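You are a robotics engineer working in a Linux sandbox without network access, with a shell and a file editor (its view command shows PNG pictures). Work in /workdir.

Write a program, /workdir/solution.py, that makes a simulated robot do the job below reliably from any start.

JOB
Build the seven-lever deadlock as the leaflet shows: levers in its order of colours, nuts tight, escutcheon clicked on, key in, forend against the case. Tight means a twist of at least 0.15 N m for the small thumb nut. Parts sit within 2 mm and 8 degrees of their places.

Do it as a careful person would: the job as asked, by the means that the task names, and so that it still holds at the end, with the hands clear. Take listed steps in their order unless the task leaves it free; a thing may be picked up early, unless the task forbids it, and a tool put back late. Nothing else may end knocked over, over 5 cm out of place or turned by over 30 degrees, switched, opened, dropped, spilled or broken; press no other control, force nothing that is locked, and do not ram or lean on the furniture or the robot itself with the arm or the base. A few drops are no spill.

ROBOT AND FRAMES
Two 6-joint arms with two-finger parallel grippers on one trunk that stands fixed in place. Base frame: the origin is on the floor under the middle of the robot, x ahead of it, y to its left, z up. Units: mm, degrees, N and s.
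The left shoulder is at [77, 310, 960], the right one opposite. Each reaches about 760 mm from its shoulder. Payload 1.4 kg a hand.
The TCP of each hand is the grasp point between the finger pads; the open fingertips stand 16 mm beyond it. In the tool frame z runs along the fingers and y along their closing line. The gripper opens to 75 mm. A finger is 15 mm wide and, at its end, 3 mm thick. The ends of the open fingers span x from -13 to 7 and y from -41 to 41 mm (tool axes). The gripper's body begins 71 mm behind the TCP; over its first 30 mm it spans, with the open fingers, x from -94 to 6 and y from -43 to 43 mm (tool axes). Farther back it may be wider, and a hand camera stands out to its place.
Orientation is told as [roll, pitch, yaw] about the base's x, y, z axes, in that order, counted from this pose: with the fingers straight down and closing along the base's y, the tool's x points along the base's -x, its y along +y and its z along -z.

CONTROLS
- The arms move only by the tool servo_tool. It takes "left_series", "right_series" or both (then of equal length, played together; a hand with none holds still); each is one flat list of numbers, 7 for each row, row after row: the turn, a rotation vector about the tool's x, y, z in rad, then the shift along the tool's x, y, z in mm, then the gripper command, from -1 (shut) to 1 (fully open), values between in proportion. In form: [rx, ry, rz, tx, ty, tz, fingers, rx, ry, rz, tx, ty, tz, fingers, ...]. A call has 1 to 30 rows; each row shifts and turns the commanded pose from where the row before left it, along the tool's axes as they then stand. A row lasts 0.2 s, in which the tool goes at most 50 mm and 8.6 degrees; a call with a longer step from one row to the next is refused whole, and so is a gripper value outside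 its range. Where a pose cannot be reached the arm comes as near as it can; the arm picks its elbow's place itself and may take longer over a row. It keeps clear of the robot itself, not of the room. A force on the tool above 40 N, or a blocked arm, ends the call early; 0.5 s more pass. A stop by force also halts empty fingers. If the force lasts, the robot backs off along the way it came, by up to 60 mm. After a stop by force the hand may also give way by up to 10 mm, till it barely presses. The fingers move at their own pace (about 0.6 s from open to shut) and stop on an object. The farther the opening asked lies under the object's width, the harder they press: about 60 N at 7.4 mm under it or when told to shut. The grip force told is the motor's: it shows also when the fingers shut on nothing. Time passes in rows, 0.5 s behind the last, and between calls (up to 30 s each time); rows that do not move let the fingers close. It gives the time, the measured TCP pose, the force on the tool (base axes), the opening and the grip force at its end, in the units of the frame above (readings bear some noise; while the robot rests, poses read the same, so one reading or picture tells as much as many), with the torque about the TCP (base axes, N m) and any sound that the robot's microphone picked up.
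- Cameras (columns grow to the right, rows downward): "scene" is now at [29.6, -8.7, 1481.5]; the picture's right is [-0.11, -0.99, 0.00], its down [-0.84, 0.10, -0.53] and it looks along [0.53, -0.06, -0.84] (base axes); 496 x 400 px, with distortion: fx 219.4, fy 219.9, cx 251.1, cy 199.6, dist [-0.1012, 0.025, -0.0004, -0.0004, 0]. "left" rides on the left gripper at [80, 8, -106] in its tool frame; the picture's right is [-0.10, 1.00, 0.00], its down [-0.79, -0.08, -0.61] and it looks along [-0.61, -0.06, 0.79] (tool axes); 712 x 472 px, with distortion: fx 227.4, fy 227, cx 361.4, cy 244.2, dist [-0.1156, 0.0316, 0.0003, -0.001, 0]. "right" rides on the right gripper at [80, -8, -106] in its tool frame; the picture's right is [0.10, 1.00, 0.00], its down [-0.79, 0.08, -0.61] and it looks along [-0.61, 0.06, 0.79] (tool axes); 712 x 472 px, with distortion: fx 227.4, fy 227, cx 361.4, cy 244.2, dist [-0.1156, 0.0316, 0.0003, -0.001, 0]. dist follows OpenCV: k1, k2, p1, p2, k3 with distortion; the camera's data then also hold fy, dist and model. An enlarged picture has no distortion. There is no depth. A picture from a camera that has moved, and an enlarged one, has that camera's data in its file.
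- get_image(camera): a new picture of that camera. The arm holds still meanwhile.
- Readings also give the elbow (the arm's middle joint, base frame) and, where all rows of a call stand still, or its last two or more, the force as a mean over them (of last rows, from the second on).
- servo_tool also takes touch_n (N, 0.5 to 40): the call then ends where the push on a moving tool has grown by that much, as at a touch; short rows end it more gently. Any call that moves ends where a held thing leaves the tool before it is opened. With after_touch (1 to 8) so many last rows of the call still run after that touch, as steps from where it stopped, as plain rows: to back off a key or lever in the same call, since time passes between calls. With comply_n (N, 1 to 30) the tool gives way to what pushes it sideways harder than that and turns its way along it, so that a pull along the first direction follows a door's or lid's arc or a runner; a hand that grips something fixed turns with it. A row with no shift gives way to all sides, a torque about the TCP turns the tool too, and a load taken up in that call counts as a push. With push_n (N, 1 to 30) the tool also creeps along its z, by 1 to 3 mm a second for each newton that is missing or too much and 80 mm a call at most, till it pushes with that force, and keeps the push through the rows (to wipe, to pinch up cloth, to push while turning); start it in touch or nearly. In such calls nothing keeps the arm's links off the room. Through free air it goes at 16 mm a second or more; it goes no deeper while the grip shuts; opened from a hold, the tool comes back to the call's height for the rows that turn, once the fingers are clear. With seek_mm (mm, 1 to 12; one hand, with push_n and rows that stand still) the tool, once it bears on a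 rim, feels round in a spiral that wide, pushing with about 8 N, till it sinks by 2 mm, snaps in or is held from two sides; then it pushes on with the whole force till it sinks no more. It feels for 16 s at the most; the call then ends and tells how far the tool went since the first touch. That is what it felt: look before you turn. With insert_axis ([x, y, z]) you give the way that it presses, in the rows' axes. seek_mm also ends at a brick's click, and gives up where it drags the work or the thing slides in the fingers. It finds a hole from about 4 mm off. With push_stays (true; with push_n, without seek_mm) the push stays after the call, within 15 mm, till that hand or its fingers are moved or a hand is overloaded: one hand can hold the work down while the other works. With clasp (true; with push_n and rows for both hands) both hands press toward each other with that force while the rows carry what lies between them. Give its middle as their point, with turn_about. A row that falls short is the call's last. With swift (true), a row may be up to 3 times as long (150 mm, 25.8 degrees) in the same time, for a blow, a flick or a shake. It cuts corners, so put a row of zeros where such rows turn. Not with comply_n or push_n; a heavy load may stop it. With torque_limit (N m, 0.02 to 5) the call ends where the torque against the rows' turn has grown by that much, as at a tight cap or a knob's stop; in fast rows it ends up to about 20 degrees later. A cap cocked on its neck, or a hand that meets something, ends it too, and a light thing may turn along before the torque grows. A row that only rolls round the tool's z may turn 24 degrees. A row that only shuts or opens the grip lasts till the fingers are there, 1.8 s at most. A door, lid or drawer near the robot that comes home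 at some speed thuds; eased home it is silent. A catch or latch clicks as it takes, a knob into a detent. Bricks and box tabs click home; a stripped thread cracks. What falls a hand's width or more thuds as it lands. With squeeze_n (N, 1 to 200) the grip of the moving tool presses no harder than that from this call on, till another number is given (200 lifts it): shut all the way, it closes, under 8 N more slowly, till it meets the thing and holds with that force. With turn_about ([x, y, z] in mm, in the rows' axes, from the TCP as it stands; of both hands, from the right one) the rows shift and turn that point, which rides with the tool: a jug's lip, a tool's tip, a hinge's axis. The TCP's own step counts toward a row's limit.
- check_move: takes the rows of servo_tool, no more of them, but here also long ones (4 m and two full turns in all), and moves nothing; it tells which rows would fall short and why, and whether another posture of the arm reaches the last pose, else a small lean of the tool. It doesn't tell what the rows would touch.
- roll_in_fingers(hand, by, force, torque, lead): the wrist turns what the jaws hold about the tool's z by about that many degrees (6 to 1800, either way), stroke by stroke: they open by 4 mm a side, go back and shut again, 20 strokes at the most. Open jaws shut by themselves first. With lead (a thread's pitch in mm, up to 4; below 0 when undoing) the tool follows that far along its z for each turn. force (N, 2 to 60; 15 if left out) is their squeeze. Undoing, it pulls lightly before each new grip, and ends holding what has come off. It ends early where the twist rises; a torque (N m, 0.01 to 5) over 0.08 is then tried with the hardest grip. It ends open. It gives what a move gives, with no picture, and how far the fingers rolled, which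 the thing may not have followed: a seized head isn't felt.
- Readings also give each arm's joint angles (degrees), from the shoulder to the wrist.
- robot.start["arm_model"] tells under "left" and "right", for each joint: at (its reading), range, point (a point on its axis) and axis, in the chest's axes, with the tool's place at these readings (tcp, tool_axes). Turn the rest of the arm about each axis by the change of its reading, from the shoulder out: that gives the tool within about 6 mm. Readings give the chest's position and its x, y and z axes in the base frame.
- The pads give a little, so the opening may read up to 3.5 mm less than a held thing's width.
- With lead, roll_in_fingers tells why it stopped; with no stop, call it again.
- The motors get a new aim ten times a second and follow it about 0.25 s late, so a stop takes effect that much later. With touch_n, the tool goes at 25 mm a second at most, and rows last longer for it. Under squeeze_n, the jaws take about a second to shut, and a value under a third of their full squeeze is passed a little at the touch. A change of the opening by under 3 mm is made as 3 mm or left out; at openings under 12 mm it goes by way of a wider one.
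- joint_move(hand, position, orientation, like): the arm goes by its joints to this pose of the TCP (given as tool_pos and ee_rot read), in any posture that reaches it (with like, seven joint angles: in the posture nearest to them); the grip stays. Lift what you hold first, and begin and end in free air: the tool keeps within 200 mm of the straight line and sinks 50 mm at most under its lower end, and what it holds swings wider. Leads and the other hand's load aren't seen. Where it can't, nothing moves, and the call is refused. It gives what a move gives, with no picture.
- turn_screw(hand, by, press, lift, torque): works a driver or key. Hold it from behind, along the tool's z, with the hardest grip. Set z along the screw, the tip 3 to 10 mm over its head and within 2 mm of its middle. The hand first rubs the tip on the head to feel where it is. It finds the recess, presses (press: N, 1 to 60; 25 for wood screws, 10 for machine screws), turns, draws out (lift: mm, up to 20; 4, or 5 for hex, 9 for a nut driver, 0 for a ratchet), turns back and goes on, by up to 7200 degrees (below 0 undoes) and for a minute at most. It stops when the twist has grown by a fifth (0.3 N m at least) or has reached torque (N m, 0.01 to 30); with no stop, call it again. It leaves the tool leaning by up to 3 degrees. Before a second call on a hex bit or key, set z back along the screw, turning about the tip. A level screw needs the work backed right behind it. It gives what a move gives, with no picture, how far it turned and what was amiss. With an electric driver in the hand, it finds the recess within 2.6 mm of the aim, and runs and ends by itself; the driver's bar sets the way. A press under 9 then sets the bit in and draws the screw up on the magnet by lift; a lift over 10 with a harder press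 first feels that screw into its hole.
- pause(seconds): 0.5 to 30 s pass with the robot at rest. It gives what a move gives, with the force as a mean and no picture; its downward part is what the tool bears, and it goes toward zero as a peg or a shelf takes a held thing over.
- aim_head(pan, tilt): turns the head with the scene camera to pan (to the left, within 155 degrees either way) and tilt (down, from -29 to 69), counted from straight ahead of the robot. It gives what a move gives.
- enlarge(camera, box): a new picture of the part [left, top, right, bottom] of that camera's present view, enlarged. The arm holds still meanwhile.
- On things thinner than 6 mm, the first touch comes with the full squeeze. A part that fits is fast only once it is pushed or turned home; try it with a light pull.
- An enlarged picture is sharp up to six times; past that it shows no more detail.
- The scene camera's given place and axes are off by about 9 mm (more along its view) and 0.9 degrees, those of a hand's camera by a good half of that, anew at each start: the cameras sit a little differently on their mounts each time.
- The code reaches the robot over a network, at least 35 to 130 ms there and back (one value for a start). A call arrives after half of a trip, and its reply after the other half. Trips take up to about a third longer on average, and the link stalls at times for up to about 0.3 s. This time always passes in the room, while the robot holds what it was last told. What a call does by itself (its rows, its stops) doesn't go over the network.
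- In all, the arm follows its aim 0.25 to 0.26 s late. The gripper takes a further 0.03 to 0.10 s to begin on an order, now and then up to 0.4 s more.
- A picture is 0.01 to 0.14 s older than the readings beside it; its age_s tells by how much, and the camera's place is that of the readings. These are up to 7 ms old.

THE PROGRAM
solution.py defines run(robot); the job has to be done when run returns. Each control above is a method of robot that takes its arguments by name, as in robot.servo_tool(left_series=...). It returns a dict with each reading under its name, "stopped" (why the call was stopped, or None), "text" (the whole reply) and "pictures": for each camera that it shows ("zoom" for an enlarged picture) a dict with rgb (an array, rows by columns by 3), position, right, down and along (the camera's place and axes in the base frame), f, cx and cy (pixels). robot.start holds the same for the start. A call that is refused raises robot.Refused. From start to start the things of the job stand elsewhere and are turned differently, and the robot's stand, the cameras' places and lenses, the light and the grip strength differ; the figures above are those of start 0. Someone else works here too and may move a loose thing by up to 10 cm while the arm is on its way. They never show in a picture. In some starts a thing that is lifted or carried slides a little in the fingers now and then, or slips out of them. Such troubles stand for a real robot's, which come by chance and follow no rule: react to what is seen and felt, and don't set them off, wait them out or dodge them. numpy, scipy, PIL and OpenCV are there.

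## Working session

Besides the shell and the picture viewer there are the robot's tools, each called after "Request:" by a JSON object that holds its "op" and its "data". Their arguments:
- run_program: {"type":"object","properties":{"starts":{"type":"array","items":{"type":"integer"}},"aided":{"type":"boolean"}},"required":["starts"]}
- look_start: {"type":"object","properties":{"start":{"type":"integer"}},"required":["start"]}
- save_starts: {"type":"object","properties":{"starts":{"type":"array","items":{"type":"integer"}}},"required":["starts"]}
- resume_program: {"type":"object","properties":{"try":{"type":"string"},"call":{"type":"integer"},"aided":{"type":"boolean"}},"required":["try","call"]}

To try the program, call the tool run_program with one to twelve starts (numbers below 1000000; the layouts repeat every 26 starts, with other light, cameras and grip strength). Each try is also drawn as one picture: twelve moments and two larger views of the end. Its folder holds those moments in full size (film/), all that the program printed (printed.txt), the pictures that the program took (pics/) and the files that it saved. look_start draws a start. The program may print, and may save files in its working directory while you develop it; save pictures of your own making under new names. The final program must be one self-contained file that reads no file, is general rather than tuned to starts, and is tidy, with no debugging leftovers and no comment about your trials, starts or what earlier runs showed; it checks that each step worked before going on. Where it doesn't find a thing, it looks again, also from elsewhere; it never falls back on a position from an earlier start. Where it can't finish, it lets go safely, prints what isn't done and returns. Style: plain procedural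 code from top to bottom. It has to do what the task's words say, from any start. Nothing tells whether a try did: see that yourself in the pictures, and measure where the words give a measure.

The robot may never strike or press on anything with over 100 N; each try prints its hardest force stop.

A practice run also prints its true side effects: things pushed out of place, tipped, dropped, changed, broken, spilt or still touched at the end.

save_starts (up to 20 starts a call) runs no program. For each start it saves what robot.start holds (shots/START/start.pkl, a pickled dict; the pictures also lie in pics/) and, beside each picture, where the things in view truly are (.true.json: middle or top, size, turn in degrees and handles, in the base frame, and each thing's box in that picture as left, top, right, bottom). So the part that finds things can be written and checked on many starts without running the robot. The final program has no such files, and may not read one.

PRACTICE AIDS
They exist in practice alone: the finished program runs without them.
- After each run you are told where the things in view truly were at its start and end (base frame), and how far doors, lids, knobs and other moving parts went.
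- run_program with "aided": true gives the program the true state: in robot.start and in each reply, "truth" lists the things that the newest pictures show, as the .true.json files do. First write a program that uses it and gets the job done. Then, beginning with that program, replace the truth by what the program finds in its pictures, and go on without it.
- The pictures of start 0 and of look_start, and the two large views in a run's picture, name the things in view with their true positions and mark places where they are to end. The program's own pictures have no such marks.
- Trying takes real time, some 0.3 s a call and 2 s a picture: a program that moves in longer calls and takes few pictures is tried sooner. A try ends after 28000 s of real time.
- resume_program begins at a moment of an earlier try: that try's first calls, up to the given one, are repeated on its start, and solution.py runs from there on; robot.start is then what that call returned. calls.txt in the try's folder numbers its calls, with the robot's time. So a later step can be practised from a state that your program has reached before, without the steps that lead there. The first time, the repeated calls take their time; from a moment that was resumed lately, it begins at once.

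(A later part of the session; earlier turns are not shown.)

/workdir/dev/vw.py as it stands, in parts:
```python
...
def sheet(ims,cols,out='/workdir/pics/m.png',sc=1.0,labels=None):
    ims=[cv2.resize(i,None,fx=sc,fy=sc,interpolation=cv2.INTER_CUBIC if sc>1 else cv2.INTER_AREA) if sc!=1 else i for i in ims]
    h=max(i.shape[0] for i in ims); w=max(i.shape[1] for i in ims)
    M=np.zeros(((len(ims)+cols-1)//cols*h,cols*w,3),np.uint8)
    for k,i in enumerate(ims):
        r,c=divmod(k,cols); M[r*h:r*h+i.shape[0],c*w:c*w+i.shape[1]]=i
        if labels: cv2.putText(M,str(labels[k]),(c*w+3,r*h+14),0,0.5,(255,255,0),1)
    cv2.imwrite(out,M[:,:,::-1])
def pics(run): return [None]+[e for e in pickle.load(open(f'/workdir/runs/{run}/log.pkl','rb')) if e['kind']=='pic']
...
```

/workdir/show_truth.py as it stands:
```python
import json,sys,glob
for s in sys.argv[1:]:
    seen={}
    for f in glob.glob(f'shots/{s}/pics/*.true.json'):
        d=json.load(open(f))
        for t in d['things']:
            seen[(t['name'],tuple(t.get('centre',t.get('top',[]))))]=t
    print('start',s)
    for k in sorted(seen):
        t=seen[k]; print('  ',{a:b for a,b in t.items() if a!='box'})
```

```bash
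cd /workdir; cat dev/see.py; cat dev/dbg.py; cat dev/vw.py
```

```text
import cv2
import numpy as np
from kin import *
from shape import *

# ---------------------------------------------------------------- fitting shapes to pictures
# A view is an enlarged picture with its pinhole data, its edge gradients and the camera's pose as read.


def make_view(pic):
    tone = np.log(pic["rgb"].astype(np.float32) + 25.0)
    view = {"rgb": pic["rgb"], "f": pic["f"], "c": np.array([pic["cx"], pic["cy"]]), "size": np.array(pic["rgb"].shape[1::-1])}
    u, _, vt = np.linalg.svd(np.stack([pic["right"], pic["down"], pic["along"]], 1))
    view["pose"] = pose(pic["position"], u @ vt)
    for name, sigma in (("fine", 1.0), ("coarse", 1.8)):
        g = cv2.GaussianBlur(tone, (0, 0), sigma)
        gx, gy = (cv2.Sobel(g, cv2.CV_32F, i, 1 - i, ksize=3, scale=sigma / 8) for i in (1, 0))
        tensor = np.stack([(gx * gx).sum(2), (gx * gy).sum(2), (gy * gy).sum(2)], 2)
        noise = np.sqrt(np.median(tensor[..., 0] + tensor[..., 2]))
        view[name] = tensor / (0.008 + 2 * noise) ** 2
    return view


def pixels(view, P):
    return P[..., :2] / np.maximum(P[..., 2:], 1e-3) * view["f"] + view["c"]


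def hidden(P, quads, slack=0.3):
    """Which of the points (camera frame) lie behind one of the faces."""
    n = np.cross(quads[:, 2] - quads[:, 0], quads[:, 3] - quads[:, 1])
    d = np.einsum("ij,ij->i", n, quads[:, 0])
    uv = quads[..., :2] / np.maximum(quads[..., 2:], 1e-3)
    at = P[:, :2] / P[:, 2:]
    keep = (d < 0) & (uv.max(1) > at.min(0)).all(1) & (uv.min(1) < at.max(0)).all(1)
    quads, n, d = quads[keep], n[keep], d[keep]
    walls = np.cross(quads, np.roll(quads, -1, 1))
    near = P * (1 - slack / np.linalg.norm(P, axis=1, keepdims=True))
    i, j = np.nonzero((P @ walls[:, 0].T <= 0) & (P @ walls[:, 2].T <= 0))
    hit = (np.einsum("ikj,ij->ik", walls[j][:, 1::2], P[i]) <= 0).all(1) & (np.einsum("ij,ij->i", near[i], n[j]) < d[j])
    out = np.zeros(len(P), bool)
    out[i[hit]] = True
    return out


def outline(view, shape, T, screens=None, step=4.0, margin=3.0):
    """Points along the shape's edges that show in the view: edge numbers and fractions along them."""
    ends, sides = apply(T, shape["ends"]), shape["sides"] @ T[:3, :3].T
    ray = ends.mean(1)
    facing = -np.einsum("ijk,ik->ij", sides, ray / np.linalg.norm(ray, axis=1, keepdims=True))
    sharp = np.einsum("ij,ij->i", sides[:, 0], sides[:, 1]) < shape.get("crease", 0.8)
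    shown = (facing.max(1) > 0) & (sharp | (facing.min(1) <= 0)) & (ends[..., 2].min(1) > 15)
    length = np.linalg.norm(np.diff(pixels(view, ends), axis=1)[:, 0], axis=1) * shown
    total = np.cumsum(length)
    at = np.arange(step / 2, total[-1], step)
    edge = np.searchsorted(total, at)
    part = 1 - (total[edge] - at) / length[edge]
    P = ends[edge, 0] + part[:, None] * (ends[edge, 1] - ends[edge, 0])
    uv = pixels(view, P)
    keep = ((uv > margin) & (uv < view["size"] - 1 - margin)).all(1)
    edge, part, P = edge[keep], part[keep], P[keep]
    if len(P):
        quads = apply(T, shape["quads"])
        keep = ~hidden(P, quads if screens is None else np.concatenate([quads, screens]))
        edge, part = edge[keep], part[keep]
    return edge, part


def edge_points(shape, edge, part):
    a, b = shape["ends"][edge, 0], shape["ends"][edge, 1]
    return a + part[:, None] * (b - a), (b - a) / np.linalg.norm(b - a, axis=1, keepdims=True)


def project_edges(view, T, X, along):
    """Camera points, pixels and picture normals of edge points."""
    P = apply(T, X)
    uv = pixels(view, P)
    t = pixels(view, P + 0.05 * along @ T[:3, :3].T) - uv
    t /= np.maximum(np.linalg.norm(t, axis=1, keepdims=True), 1e-9)
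    return P, uv, np.stack([-t[:, 1], t[:, 0]], 1)


def across(tensor, nx, ny):
    """Strength of the picture's edges that run square to the normal."""
    return np.sqrt(np.maximum((tensor[..., 0] - tensor[..., 2]) * (nx * nx - ny * ny) + 4 * tensor[..., 1] * nx * ny, 0))


def nearest_edges(view, uv, n, reach):
    """For each point, the offset along its normal to the likeliest edge, and that edge's weight."""
    s = np.arange(-np.ceil(2.5 * reach) - 1, np.ceil(2.5 * reach) + 1.5)
    at = (uv[:, None] + s[None, :, None] * n[:, None]).astype(np.float32)
    e = across(cv2.remap(view["coarse" if reach > 3 else "fine"], at[..., 0], at[..., 1], cv2.INTER_LINEAR), n[:, :1], n[:, 1:])
    left, mid, right = e[:, :-2], e[:, 1:-1], e[:, 2:]
    off = s[1:-1] + np.clip(0.5 * (left - right) / np.minimum(left - 2 * mid + right, -1e-6), -0.5, 0.5)
    weight = mid ** 2 / (mid ** 2 + 2.0) * ((mid > left) & (mid >= right) & (mid > 0.5)) * np.exp(-0.5 * (off / reach) ** 2)
    best = weight.argmax(1)[:, None]
    return np.take_along_axis(off, best, 1)[:, 0], np.take_along_axis(weight, best, 1)[:, 0]


def edge_jacobian(view, T, P, n, centre):
    """Change of each point's offset with a turn (degrees, about centre) and a shift of the shape, in its own axes."""
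    g = np.c_[n, -np.einsum("ij,ij->i", n, P[:, :2] / P[:, 2:])] * view["f"] / P[:, 2:] @ T[:3, :3]
    return np.c_[np.radians(np.cross(apply(inv(T), P) - centre, g)), g]


def refine(view, shape, T, prior, spread, screens=None, reaches=(6, 4, 2.5, 1.5, 1.0)):
    """Moves the shape's pose T (camera frame) onto the picture's edges.

    spread: how far it may be from prior, as turns about and shifts along the shape's axes.
    Gives the pose and the share of its outline that was found.
    """
    centre = (shape["ends"].min((0, 1)) + shape["ends"].max((0, 1))) / 2
    stiff = 1 / np.asarray(spread, float) ** 2
    score = 0.0
    for k, reach in enumerate(reaches):
        if k % 2 == 0:
            X, along = edge_points(shape, *outline(view, shape, T, screens))
        if len(X) < 20:
            return T, 0.0
        for _ in range(3):
            P, uv, n = project_edges(view, T, X, along)
            off, w = nearest_edges(view, uv, n, reach)
            J = edge_jacobian(view, T, P, n, centre)
            score = w.mean()
            w = w / (12 * reach ** 2)
            D = inv(T) @ prior
            pull = np.r_[rotvec(D[:3, :3]), apply(D, centre) - centre]
            d = np.linalg.solve(J.T @ (J * w[:, None]) + np.diag(stiff), J.T @ (w * off) + stiff * pull)
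            R = rot(d[:3])
            T = T @ pose(centre - R @ centre + d[3:], R)
    return T, score


def edge_maps(view, shrink):
    """For 12 directions, how well an edge of that direction shows near each place of the shrunk picture."""
    key = ("maps", shrink)
    if key not in view:
        maps = []
        for a in np.arange(12) * np.pi / 12:
            e = across(view["coarse"], np.float32(np.cos(a)), np.float32(np.sin(a)))
            e = cv2.dilate(e * e / (e * e + 4), np.ones((shrink, shrink), np.uint8))[::shrink, ::shrink]
            maps.append(e - 0.6 * cv2.blur(e, (9, 9)))
        view[key] = np.stack(maps)
    return view[key]


def slide_search(view, shape, T, radius, screens=None, shrink=3, keep=2):
    """Slides the shape's outline over the picture by up to radius mm; gives the best (score, pose) pairs."""
    X, along = edge_points(shape, *outline(view, shape, T, screens, step=2.0 * shrink, margin=-40))
    if len(X) < 12:
        return []
    P, uv, n = project_edges(view, T, X, along)
    mid = P.mean(0)
    r = int(np.ceil(radius * view["f"] / mid[2] / shrink)) + 1
    pad = 2 * r + 16
    maps = np.pad(edge_maps(view, shrink), ((0, 0), (pad, pad), (pad, pad)))
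    way = np.round(np.arctan2(n[:, 1], n[:, 0]) / np.pi * 12).astype(int) % 12
    total = np.zeros((2 * r + 1, 2 * r + 1), np.float32)
    for k, (u, v) in zip(way, np.round(uv / shrink).astype(int) + pad - r):
        total += maps[k, v:v + 2 * r + 1, u:u + 2 * r + 1]
    found = []
    for _ in range(keep):
        v, u = np.unravel_index(total.argmax(), total.shape)
        seen = mid + np.array([u - r, v - r, 0]) * shrink * mid[2] / view["f"]
        axis = np.cross(mid, seen) / np.linalg.norm(mid) / np.linalg.norm(seen)
        found.append((total[v, u] / len(X), pose(R=rot(np.degrees(axis))) @ T))
        total[max(v - 3, 0):v + 4, max(u - 3, 0):u + 4] = -1e9
    return found


def search(view, shape, guesses, radius, spread, screens=None, tries=4):
    """The best fit of the shape from any of the guessed poses, each up to radius mm off across the line of sight."""
    found = sorted((c for T in guesses for c in slide_search(view, shape, T, radius, screens)), key=lambda c: -c[0])
    fits = [refine(view, shape, T, T, spread, screens) for _, T in found[:tries]]
    return max(fits, key=lambda fit: fit[1], default=(guesses[0], 0.0))
from see import *
from vw import sheet,pics,gamma
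np.set_printoptions(precision=2,suppress=True,linewidth=170)
def draw(view,shape,T,screens=None,im=None,sc=1,col=None,g=0.7):
    if im is None: im=cv2.resize(gamma(view['rgb'],g),None,fx=sc,fy=sc,interpolation=cv2.INTER_CUBIC)
    X,al=edge_points(shape,*outline(view,shape,T,screens,step=4))
    if not len(X): return im
    P,uv,n=project_edges(view,T,X,al); off,w=nearest_edges(view,uv,n,1.0)
    for p,ww in zip(uv,w):
        q=(p+0.5)*sc-0.5
        cv2.circle(im,(int(q[0]*16),int(q[1]*16)),12,col or ((0,255,255) if ww>0.3 else (255,0,0)),-1,cv2.LINE_AA,4)
    return im
def calibrate(build,par,free,obs,iters=(6,4,3,2,1.5,1.2,1,1),sig=1.5,spread=(5,5,5,10,10,10)):
    """obs: list of [view,T,screens(,key)]; adjusts par (dict) in place"""
    p0=dict(par); keys={o[3] if len(o)>3 else None for o in obs}; pri=[o[1] for o in obs]
    mk=lambda p:{k:(build(p) if k is None else build(p,k)) for k in keys}
    for reach in iters:
        SH=mk(par); SHS=[mk({**par,k:par[k]+0.01}) for k in free]
        H=np.diag([1/sig**2]*len(free)); b=np.array([(p0[k]-par[k])/sig**2 for k in free])
        for o,pr in zip(obs,pri):
            v,T,scr=o[:3]; key=o[3] if len(o)>3 else None; sh=SH[key]
            T,s=refine(v,sh,T,pr,spread,scr,(reach,)); o[1]=T
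            e,pt=outline(v,sh,T,scr); X,al=edge_points(sh,e,pt)
            if len(X)<20: continue
            P,uv,n=project_edges(v,T,X,al); off,w=nearest_edges(v,uv,n,reach); w=w/(4*reach**2)
            J=edge_jacobian(v,T,P,n,np.zeros(3))
            K=np.stack([((pixels(v,apply(T,edge_points(s2[key],e,pt)[0]))-uv)*n).sum(1)/0.01 for s2 in SHS],1)
            A=np.linalg.inv(J.T@(J*w[:,None])+np.diag(1/np.array(spread,float)**2)); B=J.T@(K*w[:,None])
            H=H+K.T@(K*w[:,None])-B.T@A@B; b=b+K.T@(w*off)-B.T@A@(J.T@(w*off))
        d=np.linalg.solve(H,b)
        for k,x in zip(free,d): par[k]+=x
    sd=np.sqrt(np.diag(np.linalg.inv(H)))
    SH=mk(par)
    for o in obs:
        o[1],s=refine(o[0],SH[o[3] if len(o)>3 else None],o[1],o[1],spread,o[2],(1.5,1,1)); print(round(s,2),end=' ')
    print(); print(', '.join(f'{k}={par[k]:.2f}'+(f'({s:.1f})' if s>0.15 else '') for k,s in zip(free,sd)))
    return SH.get(None,SH)
def pnp(view,X,uv):
    K=np.array([[view['f'],0,view['c'][0]],[0,view['f'],view['c'][1]],[0,0,1]])
    ok,r,t=cv2.solvePnP(np.array(X,float),np.array(uv,float),K,None,flags=cv2.SOLVEPNP_SQPNP)
    return pose(t.ravel(),cv2.Rodrigues(r)[0])
def rectify(view,T,box,ppm=8,z=0.0,grid=5,g=0.7):
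    """T: part frame in camera frame; box x0,x1,y0,y1; picture with x right, y up"""
    x0,x1,y0,y1=box; xs=x0+np.arange(int((x1-x0)*ppm))/ppm; ys=y1-np.arange(int((y1-y0)*ppm))/ppm
    X,Y=np.meshgrid(xs,ys); uv=pixels(view,apply(T,np.stack([X,Y,X*0+z],2).reshape(-1,3))).reshape(*X.shape,2).astype(np.float32)
    im=cv2.remap(gamma(view['rgb'],g),uv[...,0],uv[...,1],cv2.INTER_CUBIC)
    ov=im.copy()
    if grid:
        for x in np.arange(np.ceil(x0/grid)*grid,x1,grid):
            u=int((x-x0)*ppm); cv2.line(ov,(u,0),(u,len(ys)),(255,255,255),1)
            if x%(2*grid)==0: cv2.putText(im,str(int(x)),(u+1,11),0,0.4,(255,255,0),1);cv2.putText(ov,str(int(x)),(u+1,11),0,0.4,(255,255,0),1)
        for y in np.arange(np.ceil(y0/grid)*grid,y1,grid):
            u=int((y1-y)*ppm); cv2.line(ov,(0,u),(len(xs),u),(255,255,255),1)
            if y%(2*grid)==0: cv2.putText(im,str(int(y)),(0,u-1),0,0.4,(255,255,0),1);cv2.putText(ov,str(int(y)),(0,u-1),0,0.4,(255,255,0),1)
    return cv2.addWeighted(im,0.75,ov,0.25,0)
import sys,pickle,cv2,numpy as np
def sheet(ims,cols,out='/workdir/pics/m.png',sc=1.0,labels=None):
    ims=[cv2.resize(i,None,fx=sc,fy=sc,interpolation=cv2.INTER_CUBIC if sc>1 else cv2.INTER_AREA) if sc!=1 else i for i in ims]
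    h=max(i.shape[0] for i in ims); w=max(i.shape[1] for i in ims)
    M=np.zeros(((len(ims)+cols-1)//cols*h,cols*w,3),np.uint8)
    for k,i in enumerate(ims):
        r,c=divmod(k,cols); M[r*h:r*h+i.shape[0],c*w:c*w+i.shape[1]]=i
        if labels: cv2.putText(M,str(labels[k]),(c*w+3,r*h+14),0,0.5,(255,255,0),1)
    cv2.imwrite(out,M[:,:,::-1])
def pics(run): return [None]+[e for e in pickle.load(open(f'/workdir/runs/{run}/log.pkl','rb')) if e['kind']=='pic']
def gamma(im,g=0.6): return (255*(im/255.)**g).astype(np.uint8)
if __name__=='__main__':
    P=pics(sys.argv[1]); ids=[int(a) for a in sys.argv[5:]]
    sheet([gamma(P[i]['pic']['rgb'],0.7) for i in ids],int(sys.argv[3]),'/workdir/pics/'+sys.argv[2]+'.png',float(sys.argv[4]),[f"{i} {P[i]['tag']}" for i in ids])
def plot(series,title='',w=280,h=260):
    """series: list of (x,y,colour,line)"""
    im=np.full((h,w,3),255,np.uint8); X=np.concatenate([s[0] for s in series]); Y=np.concatenate([s[1] for s in series])
    x0,x1,y0,y1=X.min(),X.max()+1e-9,Y.min(),Y.max()+1e-9
    f=lambda x,y:(int(32+(x-x0)/(x1-x0)*(w-40)),int(h-18-(y-y0)/(y1-y0)*(h-36)))
    def ticks(a,b):
        s=10**np.floor(np.log10((b-a)/2.5)); s*=[1,2,5,10][np.searchsorted([1.5,3.5,7.5],(b-a)/4/s)]; return np.arange(np.ceil(a/s),b/s)*s
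    for t in ticks(x0,x1): cv2.line(im,f(t,y0),f(t,y1),(210,)*3); cv2.putText(im,f'{t:g}',(f(t,y0)[0]-8,h-4),0,.33,(0,0,0))
    for t in ticks(y0,y1): cv2.line(im,f(x0,t),f(x1,t),(210,)*3); cv2.putText(im,f'{t:g}',(0,f(x0,t)[1]+3),0,.33,(0,0,0))
    for x,y,c,l in series:
        p=[f(a,b) for a,b in zip(x,y)]
        for k,a in enumerate(p):
            cv2.circle(im,a,2,c,-1)
            if l and k: cv2.line(im,p[k-1],a,c)
    cv2.putText(im,title,(34,12),0,.4,(0,0,0)); return im
```

```bash
cd /workdir; cat dev/c3.py; echo ------; cat dev/f1.py; echo ------; cat dev/k1.py; echo -----; cat dev/e1.py; echo -----; cat dev/rob0.py; echo ----; cat dev/old.py; python3 -c "
import pickle
print(pickle.load(open('dev/fing.pkl','rb')))
print(pickle.load(open('dev/case3.pkl','rb'))[0] if isinstance(pickle.load(open('dev/case3.pkl','rb')),tuple) else 0)
" | head -30
```

```text
import sys; sys.path.insert(0,'/workdir/dev')
from dbg import *
import pickle
def build(p):
    g=type('P',(),p)
    F,W=g.floor,g.wall
    dowel=placed(pin(0,0,g.dd,0,g.dl,g.dtip,g.dtap),pose((50,g.dy,g.dz),rot((0,90,0))))
    return join(
     cushion(g.px0,g.px1,-g.py,g.py,0,g.pt,g.pr),
     solid(circle(g.bx,-g.by,g.bd,6,g.bt),8,g.bz),solid(circle(g.bx,g.by,g.bd,6,g.bt),8,g.bz),
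     block(g.jx0,g.jx1,-g.jy,-g.jy0,8,g.jz),block(g.jx0,g.jx1,g.jy0,g.jy,8,g.jz),
     block(-g.ex,g.ex1,-g.ey,g.ey,8,g.bot),
     block(-50,50,-29,29,g.bot,F),
     solid([(-50,-29),(-50+g.t,-29),(-50+g.t,29-g.t),(50-g.t,29-g.t),(50-g.t,g.gy1),(50,g.gy1),(50,29),(-50,29)],F,W,foot=True),
     block(-50+g.t,50-g.t,-29,-29+g.t,F,g.low),
     block(50-g.t,50,-29,g.gy0,F,W),
     solid(rect(g.kx-g.kw-g.kt,g.kx+g.kw+g.kt,g.ky-g.kh-g.kt,g.ky+g.kh+g.kt),F,g.kz,[rect(g.kx-g.kw,g.kx+g.kw,g.ky-g.kh,g.ky+g.kh)]),
     pin(g.vx,g.vy,g.vd,F,g.vz,g.vtip,g.vtap),dowel,
     solid(circle(g.lx,g.ly,g.pd),F,g.pz),solid(circle(g.rx,g.ry,g.pd),F,g.pz),
     pin(g.lx,g.ly,g.sd,g.pz,g.sz,g.stip,g.stap),pin(g.rx,g.ry,g.sd,g.pz,g.sz,g.stip,g.stap))
if __name__=='__main__':
    par,T6=pickle.load(open('/workdir/dev/case2.pkl','rb'))
    par.update(ly=-16.3,ry=-15.3,pt=8,pr=1.5,jy0=29.2,dd=5,dl=13,dtip=2.5,dtap=3,dy=-15,dz=36); del par['sy']
    P=pics('006_start4'); Q=pics('007_start4')
    ids6=list(pickle.load(open('/workdir/dev/caseT.pkl','rb')))
    obs=[[make_view(P[i]['pic']),T,None] for i,T in zip(ids6,T6)]
    W=flat(437,-3,740,-90); sh=build(par)
    for i in list(range(19,29))+[46,47,48,49,50]:
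        v=make_view(Q[i]['pic']); T=inv(v['pose'])@W
        T1,s=search(v,sh,[T@pose(R=rot((0,0,c))) for c in (-5,0,5)],30,[3,3,3,10,10,10],tries=6)
        print(i,round(s,2),(v['pose']@T1)[:3,3],rotvec((v['pose']@T1@flat(yaw=90))[:3,:3]))
        obs.append([v,T1,None])
    sh=calibrate(build,par,list(par),obs,iters=(4,4,3,3,2,2,1.5,1.2,1,1))
    sheet([draw(v,sh,T) for v,T,_ in obs[6:18]],3,sc=0.8)
    pickle.dump((par,[o[1] for o in obs]),open('/workdir/dev/case3.pkl','wb'))
------
import sys; sys.path.insert(0,'/workdir/dev')
from dbg import *
import pickle
def finger(p):
    g=type('P',(),p)
    def sec(b,f,i,t,tb=None,ib=None): return [(b,i if ib is None else ib),(f,i),(f,t),(b,t if tb is None else tb)]
    lv=[(-48,sec(g.b4,g.f4,g.i4,g.t4,g.tb4,g.ib4)),(-32,sec(g.b3,g.f3,g.i3,g.t3,g.tb3,g.ib3)),(g.z2,sec(g.b2,6.5,0,g.t2,g.tb2,g.ib2)),(7,sec(g.b5,g.f5,0,g.t5,g.tb5,0)),(g.z1,sec(g.b1,g.f1,g.i1,g.t1,g.tb1,g.ib1)),(16,sec(g.b0,g.f0,g.i0,g.t0))]
    return loft(lv,foot=False)
def fingers(p,o):
    f=finger(p); M=np.diag([1.,-1,1,1]); a=placed(f,flat(0,o/2+p['off']))
    b=placed(a,M); b['quads']=b['quads'][:,::-1]
    return {**join(a,b),'crease':-2}
par=dict(b4=-64,f4=6.5,i4=1,t4=22,tb4=22,ib4=1,b3=-45,f3=6.5,i3=0.5,t3=16,tb3=16,ib3=.5,z2=-7,b2=-23.5,t2=6.0,tb2=6,ib2=0,b5=-12,f5=6.5,t5=4,tb5=4,z1=14.8,b1=-5.7,f1=6.5,i1=0.3,ib1=0.3,t1=2.7,tb1=2.7,b0=-3.8,f0=5.5,i0=0.8,t0=2.0,off=0)
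if __name__=='__main__':
    P=pics('007_start4');Q=pics('006_start4')
    obs=[]
    for e in [P[i] for i in (1,2,4,5,7,8,10,11,13,14,16,17)]+[Q[i] for i in (2,4,6,8)]:
        v=make_view(e['pic']); T=inv(v['pose'])@read_pose(e['r'],'right'); o=e['r']['right_opening']
        sh=fingers(par,o)
        Ts=[T@pose(R=rot((a,b,c))) for a in (-3,0,3) for b in (-3,0,3) for c in (-4,0,4)] if e['cam']=='left' else [T]
        T1,s=search(v,sh,Ts,20 if e['cam']=='left' else 8,[2,2,2,5,5,5] if e['cam']=='left' else [.5,.5,.5,4,4,4],tries=10)
        obs.append([v,T1,None,o,T])
    SH=calibrate(fingers,par,list(par),obs,iters=(6,6,5,4,4,3,3,2,2,1.5,1.2,1,1),spread=(1,1,1,4,4,4))
    for o in obs:
        D=inv(o[4])@o[1]; print(D[:3,3],rotvec(D[:3,:3]))
    sheet([draw(o[0],SH[o[3]],o[1],g=0.5) for o in obs],4,sc=0.55)
    pickle.dump(par,open('/workdir/dev/fing.pkl','wb'))
------
import sys; sys.path.insert(0,'/workdir/dev')
from dbg import *
import pickle
from scipy.optimize import least_squares
par,Ts=pickle.load(open('/workdir/dev/case3.pkl','rb'))
P=pics('006_start4'); Q=pics('007_start4')
E=[P[i] for i in pickle.load(open('/workdir/dev/caseT.pkl','rb'))]+[Q[i] for i in list(range(19,29))+[46,47,48,49,50]]
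D=[]
for e,T in zip(E,Ts):
    s=e['cam']; q=np.delete(e['r'][s+'_joint angles'],2); v=make_view(e['pic'])
    D.append((s,q,inv(read_pose(e['r'],s))@v['pose'],T))
print(D[0][2],D[3][2],D[8][2])
def sag(s,q):
    el,jo,ce,T=links(s,q); a=np.radians(-SIGN[s]*q[0]); u=np.array([np.cos(a),np.sin(a),0]); sh=np.array([60,300*SIGN[s],960])+20*u
    g=apply(T,(0,0,-100))
    ax4=np.cross([-u[1],u[0],0],(ce-jo)/74)
    return np.array([0,(0.5*(el-sh)+0.5*(jo-sh)+(g-sh))@u/500,((g-el)+0.5*(jo-el))@u/500,(g-jo)@u/200,-SIGN[s]*np.cross(g-ce,(0,0,-1))@ax4/200,0])
def res(x,use_sag,show=False):
    W=flat(x[0],x[1],740,x[2]); r=[]
    for s,q,M,T in D:
        k=3+(s=='right')*12; dq=x[k:k+6]; dm=x[k+6:k+12]
        C=forward(s,q+dq+use_sag*x[27:33]*sag(s,q))@M@pose(dm[3:],rot(dm[:3]))
        X=C@T; e=np.r_[X[:3,3]+X[:3,:3]@(0,0,40)-apply(W,(0,0,40)),rotvec(X[:3,:3]@W[:3,:3].T)]
        if show: print(s,q,e)
        r+=list(e/[1,1,1,.4,.4,.4])
    return np.r_[r,x[3:27]/np.tile([1.5]*6+[.6]*3+[4]*3,2),x[27:]/1.0]
for u in(0,1):
    x=least_squares(res,np.r_[437,-3,-90,np.zeros(30)],args=(u,)).x; r=res(x,u,u)
    print(x[:3],x[3:15],x[15:27],x[27:],np.sqrt((r[:-30].reshape(-1,6)**2).mean(0))*[1,1,1,.4,.4,.4],sep='\n')
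-----
import sys,pickle; sys.path.insert(0,'/workdir/dev')
from kin import *
import rob0
from rob0 import S,LOG,init,save,shot,zoom_on
np.set_printoptions(precision=2,suppress=True,linewidth=170)
AIM={}
def rq(s): return inverse(s,read_pose(S['r'],s))[0]
def send(s,qs,tag='',**kw):
    for i in range(0,len(qs),30):
        out=[];C=forward(s,AIM[s]); q0=rq(s); a0=AIM[s]
        for q in qs[i:i+30]:
            T=forward(s,q); D=inv(C)@T; out+=[*np.radians(rotvec(D[:3,:3])),*D[:3,3],S['grip'][s]]; C=T; AIM[s]=np.array(q)
        r=S['robot'].servo_tool(**{s+'_series':[float(x) for x in out]},**kw); S['r']=r
        LOG.append(dict(kind='move',tag=tag,side=s,aim=AIM[s].copy(),aim0=a0,q0=q0,q=rq(s),kw=kw,n=len(out)//7,r={k:v for k,v in r.items() if k not in('pictures','truth')}))
    return r
def jgo(s,T,tag=''):
    q1=inverse(s,T)[0]; q0=AIM[s]; n=2
    while True:
        qs=[q0+(q1-q0)*(i/n) for i in range(n+1)]; g=np.array([gap(forward(s,a),forward(s,b)) for a,b in zip(qs,qs[1:])]).max(0)
        if g[0]<35 and g[1]<7.5: break
        n+=1
    return send(s,qs[1:],tag)
def jmove(s,T):
    from scipy.spatial.transform import Rotation
    e=Rotation.from_matrix(T[:3,:3]@FINGERS_DOWN).as_euler('xyz',degrees=True)
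    t=S['r']['time_s']
    S['r']=S['robot'].joint_move(hand=s,position=[float(x) for x in T[:3,3]],orientation=[float(x) for x in e]); AIM[s]=inverse(s,T)[0]
    print('joint_move',S['r']['time_s']-t,rq(s)-AIM[s])
def line(s,T,step,tag='',**kw):
    A=forward(s,AIM[s]); n=max(1,int(np.ceil(gap(A,T)[0]/step)))
    return send(s,[inverse(s,blend(A,T,(i+1)/n))[0] for i in range(n)],tag,**kw)
def extra(r): return [l for l in r['text'].split('\n') if not l.startswith(('left_','right_','chest','head','time')) and 'allow a turn' not in l]
def run(robot):
    init(robot); rng=np.random.default_rng(1)
    for s in SIGN: AIM[s]=rq(s)
    s='left'
    jmove(s,read_pose(S['r'],s))
    jgo(s,tool_pose((420,10,900),0,-15)); line(s,tool_pose((420,10,835),0,-15),15)
    W=np.array([.2,.45,.5,.3,.25,.35])
    for mode in range(3):
        for k in range(25):
            q=rq(s); T=forward(s,q); d=rng.normal(size=3); d*=rng.uniform(.7,3)/np.linalg.norm(d)
            d+=0.1*((420,10,835)-T[:3,3])
            g=inverse(s,shifted(T,d))[0]; sg=np.sign(g-q)
            if mode==0: qs=[q+(g-q)*t+sg*W for t in (0,.33,.66,1)]
            if mode==1: qs=[q+sg*W*.5]+[q+sg*W*(.7+.3*t)+(g-q)*t for t in np.arange(1,9)/8]
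            if mode==2: qs=[g+np.array([1.2*W[0]+.2,1,1,.7,.6,.7])*(1-i/12)*(-1)**i*f for i in range(12) for f in (1,1)]+[g]
            send(s,qs,f'fine{mode}'); LOG[-1]['goal']=g
            if k<12: zoom_on(s,(443,-4,775),60,f'dyn{mode}')
    # touch behaviour on the bare table
    S['grip'][s]=-0.5
    line(s,tool_pose((420,10,880),0,-15),20); jgo(s,tool_pose((440,110,880),0,0)); line(s,tool_pose((440,110,775),0,0),20)
    def show(tag,r): print(tag,r['time_s'],'z',r[s+'_tool_pos'],'aim',forward(s,AIM[s])[:3,3],'F',r[s+'_wrist_force'],r['stopped'],extra(r))
    show('above',S['r'])
    for tn in (2,5):
        show(f'touch{tn}',line(s,tool_pose((440,110,735),0,0),2,'touch',touch_n=tn))
        AIM[s]=rq(s); show('hold',send(s,[AIM[s]]*3))
        show('up',line(s,shifted(forward(s,AIM[s]),(0,0,20)),4))
        show('down',line(s,shifted(forward(s,AIM[s]),(0,0,-8)),2)); print(rq(s)-AIM[s])
        show('up',line(s,shifted(forward(s,AIM[s]),(0,0,8)),2)); print(rq(s)-AIM[s])
        jmove(s,tool_pose((440,110,775),0,0))
    for z in (765,760,757,754,751,748,745,740,750,760,775):
        show('plain',line(s,tool_pose((440,110,z),0,0),1.5,'plain')); print('   ',rq(s)-AIM[s])
    line(s,tool_pose((440,110,760),0,0),3)
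    show('push',send(s,[AIM[s]]*10,push_n=8)); show('hold',send(s,[AIM[s]]*3))
    show('up',line(s,shifted(forward(s,AIM[s]),(0,0,20)),4)); print(rq(s)-AIM[s])
    save()
-----
import pickle, numpy as np
from kin import *
S={}
LOG=[]
def init(robot):
    S['robot']=robot; S['r']=robot.start
    S['cmd']={s:read_pose(robot.start,s) for s in SIGN}
    S['grip']={s:min(1,robot.start[s+'_opening']/37.5-1) for s in SIGN}
    S['n']=0
def save():
    pickle.dump(LOG,open('log.pkl','wb'))
def rows_to(side,path,grip):
    out=[];C=S['cmd'][side]
    for T in path:
        D=inv(C)@T
        out+=[*np.radians(rotvec(D[:3,:3])),*D[:3,3],grip]; C=T
    S['cmd'][side]=C
    return [float(x) for x in out]
def servo(paths,tag='',**kw):
    a={s+'_series':rows_to(s,p,S['grip'][s]) for s,p in paths.items()}
    r=S['robot'].servo_tool(**a,**kw); S['r']=r
    LOG.append(dict(kind='move',tag=tag,cmd={s:S['cmd'][s].copy() for s in SIGN},kw=kw,n=len(list(paths.values())[0]),r={k:v for k,v in r.items() if k not in('pictures',)}))
    return r
def go(targets,tag='',mm=30,deg=7,hold=0,**kw):
    n=1
    for s,T in targets.items():
        d,a=gap(S['cmd'][s],T); n=max(n,int(np.ceil(d/mm)),int(np.ceil(a/deg)))
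    P={s:[blend(S['cmd'][s],T,(i+1)/n) for i in range(n)]+[T]*hold for s,T in targets.items()}
    for i in range(0,n+hold,30):
        r=servo({s:p[i:i+30] for s,p in P.items()},tag,**kw)
    return r
def shot(cam,box=None,tag=''):
    r=S['robot'].get_image(camera=cam) if box is None else S['robot'].enlarge(camera=cam,box=[int(b) for b in box])
    p=r['pictures'][cam if box is None else 'zoom']; S['n']+=1
    LOG.append(dict(kind='pic',tag=tag,cam=cam,box=box,pic=p,truth=r.get('truth'),r={k:v for k,v in S['r'].items() if k not in('pictures','truth')}))
    return p
def project(p,X):
    d=np.asarray(X,float)-p['position']; z=d@p['along']; x=d@p['right']/z; y=d@p['down']/z
    if 'dist' in p:
        k1,k2,p1,p2,k3=p['dist']; r2=x*x+y*y; g=1+k1*r2+k2*r2*r2
        x,y=x*g+2*p1*x*y+p2*(r2+2*x*x),y*g+p1*(r2+2*y*y)+2*p2*x*y
    return np.stack([p['f']*x+p['cx'],p.get('fy',p['f'])*y+p['cy']],-1)
def zoom_on(side,X,half,tag):
    """zoom of hand camera round world point X"""
    T=read_pose(S['r'],side); p0=S['robot'].start['pictures'][side]; T0=read_pose(S['robot'].start,side)
    D=T@inv(T0); p=dict(p0); p['position']=apply(D,p0['position'])
    for k in('right','down','along'): p[k]=D[:3,:3]@p0[k]
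    u=project(p,X); h=half*p['f']/((np.array(X)-p['position'])@p['along'])
    w=max(h*1.5,60);h=w/1.5
    u=np.clip(u,[w,h],[712-w,472-h])
    return shot(side,[u[0]-w,u[1]-h,u[0]+w,u[1]+h],tag)
def view(side,X,yaw,lean,off,half,tag,safe=860):
    T=tool_pose((0,0,0),yaw,lean); T[:3,3]=np.array(X)-T[:3,:3]@np.array(off,float)
    room=inverse(side,T)[1]
    if room<-3: print('unreachable',tag,yaw,lean,room); return
    C=S['cmd'][side]
    if np.linalg.norm(C[:2,3]-T[:2,3])>40 or gap(C,T)[1]>20:
        go({side:shifted(C,(0,0,max(0,safe-C[2,3])))}); go({side:shifted(T,(0,0,max(0,safe-T[2,3])))})
    go({side:T},tag,hold=2)
    return zoom_on(side,X,half,tag)
----
import sys; sys.path.insert(0,'/workdir/dev')
from dbg import *
CAL={'left':([0.32,0.06,-0.3,-1.5,1.81,0.69],[-0.01,-0.37,-0.18,-4.09,-0.63,-0.79]),'right':([-0.14,-0.33,0.46,-2.16,0.61,2.96],[-0.27,-0.52,-0.08,4.25,1.7,5.33])}
def cview(e):
    v=make_view(e['pic']); s=e['cam']; R=read_pose(e['r'],s); dq,dm=CAL[s]
    v['pose']=forward(s,inverse(s,R)[0]+dq)@inv(R)@v['pose']@pose(dm[3:],rot(dm[:3])); return v
P=pics('006_start4');Q=pics('007_start4')
{'b4': np.float64(-65.97417105329598), 'f4': np.float64(6.564182308873429), 'i4': np.float64(0.8828307832298874), 't4': np.float64(23.517468372232138), 'tb4': np.float64(21.25955156421494), 'ib4': np.float64(2.502025848540038), 'b3': np.float64(-45.99600153197287), 'f3': np.float64(6.486615450782992), 'i3': np.float64(0.5896612981010494), 't3': np.float64(16.629838775086885), 'tb3': np.float64(15.037364956958147), 'ib3': np.float64(1.967117719022491), 'z2': np.float64(-10.620107629474594), 'b2': np.float64(-27.798652153813354), 't2': np.float64(7.336090160079122), 'tb2': np.float64(6.575132871434002), 'ib2': np.float64(0.6725243366734766), 'b5': np.float64(-12.883299968257438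), 'f5': np.float64(6.531618732010386), 't5': np.float64(3.9074211591719736), 'tb5': np.float64(3.7158180848192535), 'z1': np.float64(15.155430267710956), 'b1': np.float64(-5.600659210024669), 'f1': np.float64(6.1563977770433125), 'i1': np.float64(-0.09403040124567258), 'ib1': np.float64(-0.02965938909164747), 't1': np.float64(2.5121719892100822), 'tb1': np.float64(2.5059831072860423), 'b0': np.float64(-3.0478104395777863), 'f0': np.float64(4.991984524324544), 'i0': np.float64(0.6366254220327954), 't0': np.float64(2.2930741488313546), 'off': np.float64(-0.07939757088089193)}
{'px0': np.float64(-65.90703603204744), 'px1': np.float64(43.401690533749516), 'py': np.float64(51.27017735190019), 'bx': np.float64(-56.241302821402435), 'by': np.float64(41.11693345239781), 'bd': np.float64(12.018809336924615), 'bt': np.float64(-7.479006889398392), 'bz': np.float64(12.35741332322573), 'jx0': np.float64(-41.87042106865099), 'jx1': np.float64(31.838069115473775), 'jy': np.float64(38.59096322322691), 'jz': np.float64(29.899418278316396), 'ex': np.float64(46.04613487936205), 'ex1': np.float64(37.54514081282447), 'ey': np.float64(28.087432374800137), 'bot': np.float64(22.79319645512401), 'floor': np.float64(25.494784720841263), 'wall': np.float64(48.586180187095444), 't': np.float64(2.7553513075071585), 'gy1': np.float64(23.573266794007854), 'gy0': np.float64(-3.458027464587251), 'low': np.float64(34.477993697081466), 'kx': np.float64(-4.401433400811177), 'ky': np.float64(-14.948992157543397), 'kw': np.float64(8.83772867193486), 'kh': np.float64(9.511226646147783), 'kt': np.float64(0.7727855554052722), 'kz': np.float64(27.881060702016146), 'vx': np.float64(-32.1171414745688), 'vy': np.float64(10.054254839701487), 'vd': np.float64(6.009978931327452), 'vz': np.float64(52.449581189286924),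 'vtip': np.float64(4.156032001689633), 'vtap': np.float64(1.9244300879727296), 'lx': np.float64(-39.16739340280187), 'rx': np.float64(36.04755848309227), 'pd': np.float64(9.074801186530717), 'pz': np.float64(48.96837461417574), 'sd': np.float64(5.013333007501101), 'sz': np.float64(64.08659688963658), 'stip': np.float64(2.999572853564414), 'stap': np.float64(1.200542874446196), 'ly': np.float64(-16.985972914604012), 'ry': np.float64(-15.972795437243729), 'pt': np.float64(8.627130989893853), 'pr': np.float64(2.150568189782086), 'jy0': np.float64(29.35038777310809), 'dd': np.float64(3.072788404511073), 'dl': np.float64(12.88183270204134), 'dtip': np.float64(2.1822317387470265), 'dtap': np.float64(2.9881230073848197), 'dy': np.float64(-16.42911303487756), 'dz': np.float64(36.426591253179346)}
```

```bash
cd /workdir; python3 show_truth.py 4; cat dev/e2.py
```

```text
start 4
   {'name': 'cover rest', 'centre': [344.0, -174.0, 749.0], 'size': [70.0, 54.0, 18.0], 'yaw': -121.0, 'tilt': 0, 'foot_top_z': [740.0, 758.0]}
   {'name': 'deadlock cover', 'centre': [344.0, -174.0, 760.0], 'size': [100.0, 58.0, 4.0], 'yaw': -121.0, 'tilt': 0, 'foot_top_z': [758.0, 762.0]}
   {'name': 'deadlock forend', 'centre': [547.0, -292.0, 763.0], 'size': [4.0, 88.0, 34.0], 'yaw': -98.0, 'tilt': 0, 'foot_top_z': [746.0, 780.0]}
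   {'name': 'deadlock key', 'centre': [538.0, -81.0, 781.0], 'size': [6.0, 26.0, 70.0], 'yaw': -104.0, 'tilt': 0, 'foot_top_z': [746.0, 816.0]}
   {'name': 'deadlock lever', 'centre': [362.0, 183.0, 759.0], 'size': [62.0, 24.0, 3.0], 'yaw': 174.0, 'tilt': 0, 'foot_top_z': [758.0, 761.0]}
   {'name': 'deadlock lever', 'centre': [365.0, 241.0, 759.0], 'size': [62.0, 24.0, 3.0], 'yaw': 179.0, 'tilt': 0, 'foot_top_z': [758.0, 761.0]}
   {'name': 'deadlock lever', 'centre': [368.0, 299.0, 759.0], 'size': [62.0, 24.0, 3.0], 'yaw': 178.0, 'tilt': 0, 'foot_top_z': [758.0, 761.0]}
   {'name': 'deadlock lever', 'centre': [371.0, 357.0, 759.0], 'size': [62.0, 24.0, 3.0], 'yaw': 178.0, 'tilt': 0, 'foot_top_z': [758.0, 761.0]}
   {'name': 'deadlock lever', 'centre': [513.0, 305.0, 759.0], 'size': [62.0, 24.0, 3.0], 'yaw': -177.0, 'tilt': 0, 'foot_top_z': [758.0, 761.0]}
   {'name': 'deadlock lever', 'centre': [520.0, 247.0, 759.0], 'size': [62.0, 24.0, 3.0], 'yaw': -172.0, 'tilt': 0, 'foot_top_z': [758.0, 761.0]}
   {'name': 'deadlock lever', 'centre': [526.0, 190.0, 759.0], 'size': [62.0, 24.0, 3.0], 'yaw': -172.0, 'tilt': 0, 'foot_top_z': [758.0, 761.0]}
   {'name': 'deadlock slide', 'centre': [294.0, 26.0, 751.0], 'size': [107.0, 26.0, 23.0], 'yaw': 102.0, 'tilt': 0, 'foot_top_z': [740.0, 763.0]}
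   {'name': 'key guide', 'centre': [452.0, -313.0, 751.0], 'size': [16.0, 18.0, 22.0], 'yaw': 174.0, 'tilt': 0, 'foot_top_z': [740.0, 762.0]}
   {'name': 'keyhole escutcheon', 'centre': [373.0, -308.0, 746.0], 'size': [22.0, 27.0, 12.0], 'yaw': -67.0, 'tilt': 0, 'foot_top_z': [740.0, 752.0]}
   {'name': 'small thumb nut', 'centre': [262.0, -148.0, 745.0], 'size': [21.0, 21.0, 11.0], 'yaw': -124.0, 'tilt': 0, 'foot_top_z': [740.0, 751.0]}
   {'name': 'small thumb nut', 'centre': [476.0, -383.0, 745.0], 'size': [21.0, 21.0, 11.0], 'yaw': -64.0, 'tilt': 0, 'foot_top_z': [740.0, 751.0]}
from e1 import *
def ja(s): return np.delete(S['r'][s+'_joint angles'],2)
def run(robot):
    init(robot); rng=np.random.default_rng(1)
    for s in SIGN: AIM[s]=rq(s)
    s='left'; A=tool_pose((420,10,850),0,-15)
    jgo(s,tool_pose((420,10,900),0,-15)); jmove(s,A); qa=inverse(s,A)[0]; out={}
    def rec(k): out.setdefault(k,[]).append(np.r_[AIM[s]-qa,(ja(s)+rq(s))/2-qa,S['r'][s+'_wrist_force']])
    for k in range(14):
        d=rng.normal(size=6)*1.0
        send(s,[qa+d]*2); 
        line(s,shifted(A,(0,0,12)),20); line(s,A,3); rec('cycle')
        S['r']=robot.pause(seconds=1); rec('paused')
    jmove(s,A); rec('anchored')
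    for k in range(6):
        jmove(s,shifted(A,(0,0,12))); jmove(s,A); rec('jm')
    ramp=np.r_[np.arange(0,1.5,.075),np.arange(1.5,-.6,-.075)]
    for t in ramp:
        send(s,[qa+t*np.array([.5,1,-1,.7,.7,.7])]*2); rec('stair')
    pickle.dump({k:np.array(v) for k,v in out.items()},open('out.pkl','wb'))
```

View /workdir/start0/pics/000_scene.png

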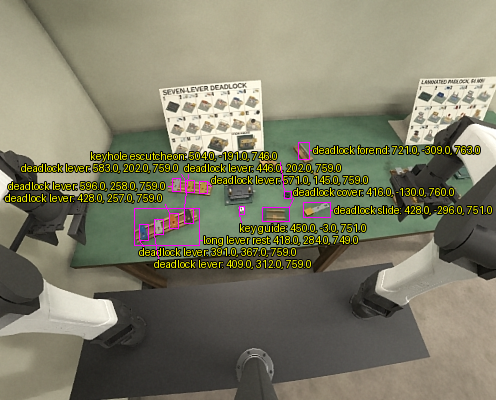

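```bash
cd /workdir; python3 -c "
import sys; sys.path.insert(0,'dev')
from vw import *
P=pics('005_start4')
for i,e in enumerate(P[1:],1): print(i,e['tag'],e['cam'],e['box'],e['pic']['rgb'].shape,round(e['pic']['f'],1),round(e['pic']['cx'],1),round(e['pic']['cy'],1))
sheet([P[i]['pic']['rgb'] for i in range(2,10)],4,sc=0.8)
sheet([P[10]['pic']['rgb']],1,'/workdir/pics/n.png',sc=2.4)
"
```

```text
1 wide scene None (400, 496, 3) 286.3 251.1 199.6
2 tile scene [np.float64(51.52990867901582), np.float64(125.20573030711752), np.float64(151.52990867901582), np.float64(205.2057303071175)] (394, 496, 3) 1293.3 953.4 361.3
3 tile scene [np.float64(126.15975612665018), np.float64(125.20573030711752), np.float64(226.15975612665017), np.float64(205.2057303071175)] (394, 496, 3) 1376.6 616.6 367.4
4 tile scene [np.float64(200.78960357428454), np.float64(125.20573030711752), np.float64(300.78960357428457), np.float64(205.2057303071175)] (394, 496, 3) 1401.2 253.1 367.8
5 tile scene [np.float64(275.4194510219189), np.float64(125.20573030711752), np.float64(375.4194510219189), np.float64(205.2057303071175)] (394, 496, 3) 1375.4 -115.2 367.0
6 tile scene [np.float64(350.04929846955326), np.float64(125.20573030711752), np.float64(450.04929846955326), np.float64(205.2057303071175)] (394, 496, 3) 1291.2 -452.0 361.2
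7 tile scene [np.float64(51.52990867901582), np.float64(174.78488016372404), np.float64(151.52990867901582), np.float64(254.78488016372404)] (394, 496, 3) 1300.8 956.4 127.7
8 tile scene [np.float64(126.15975612665018), np.float64(174.78488016372404), np.float64(226.15975612665017), np.float64(254.78488016372404)] (394, 496, 3) 1381.3 617.1 125.8
9 tile scene [np.float64(200.78960357428454), np.float64(174.78488016372404), np.float64(300.78960357428457), np.float64(254.78488016372404)] (394, 496, 3) 1404.4 253.4 125.7
10 tile scene [np.float64(275.4194510219189), np.float64(174.78488016372404), np.float64(375.4194510219189), np.float64(254.78488016372404)] (394, 496, 3) 1380.1 -115.6 125.6
11 tile scene [np.float64(350.04929846955326), np.float64(174.78488016372404), np.float64(450.04929846955326), np.float64(254.78488016372404)] (394, 496, 3) 1297.5 -454.2 127.9
12 tile scene [np.float64(51.52990867901582), np.float64(224.36403002033057), np.float64(151.52990867901582), np.float64(304.3640300203306)] (394, 496, 3) 1278.7 948.7 -105.3
13 tile scene [np.float64(126.15975612665018), np.float64(224.36403002033057), np.float64(226.15975612665017), np.float64(304.3640300203306)] (394, 496, 3) 1356.0 613.3 -115.7
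14 tile scene [np.float64(200.78960357428454), np.float64(224.36403002033057), np.float64(300.78960357428457), np.float64(304.3640300203306)] (394, 496, 3) 1384.3 253.1 -118.1
15 tile scene [np.float64(275.4194510219189), np.float64(224.36403002033057), np.float64(375.4194510219189), np.float64(304.3640300203306)] (394, 496, 3) 1354.5 -111.8 -115.5
16 tile scene [np.float64(350.04929846955326), np.float64(224.36403002033057), np.float64(450.04929846955326), np.float64(304.3640300203306)] (394, 496, 3) 1275.6 -446.6 -104.9
17 leaflet scene [np.float64(162.379402332273), np.float64(36.59506010012143), np.float64(319.06566502665424), np.float64(171.3326848707449)] (394, 496, 3) 797.9 278.9 473.9
```

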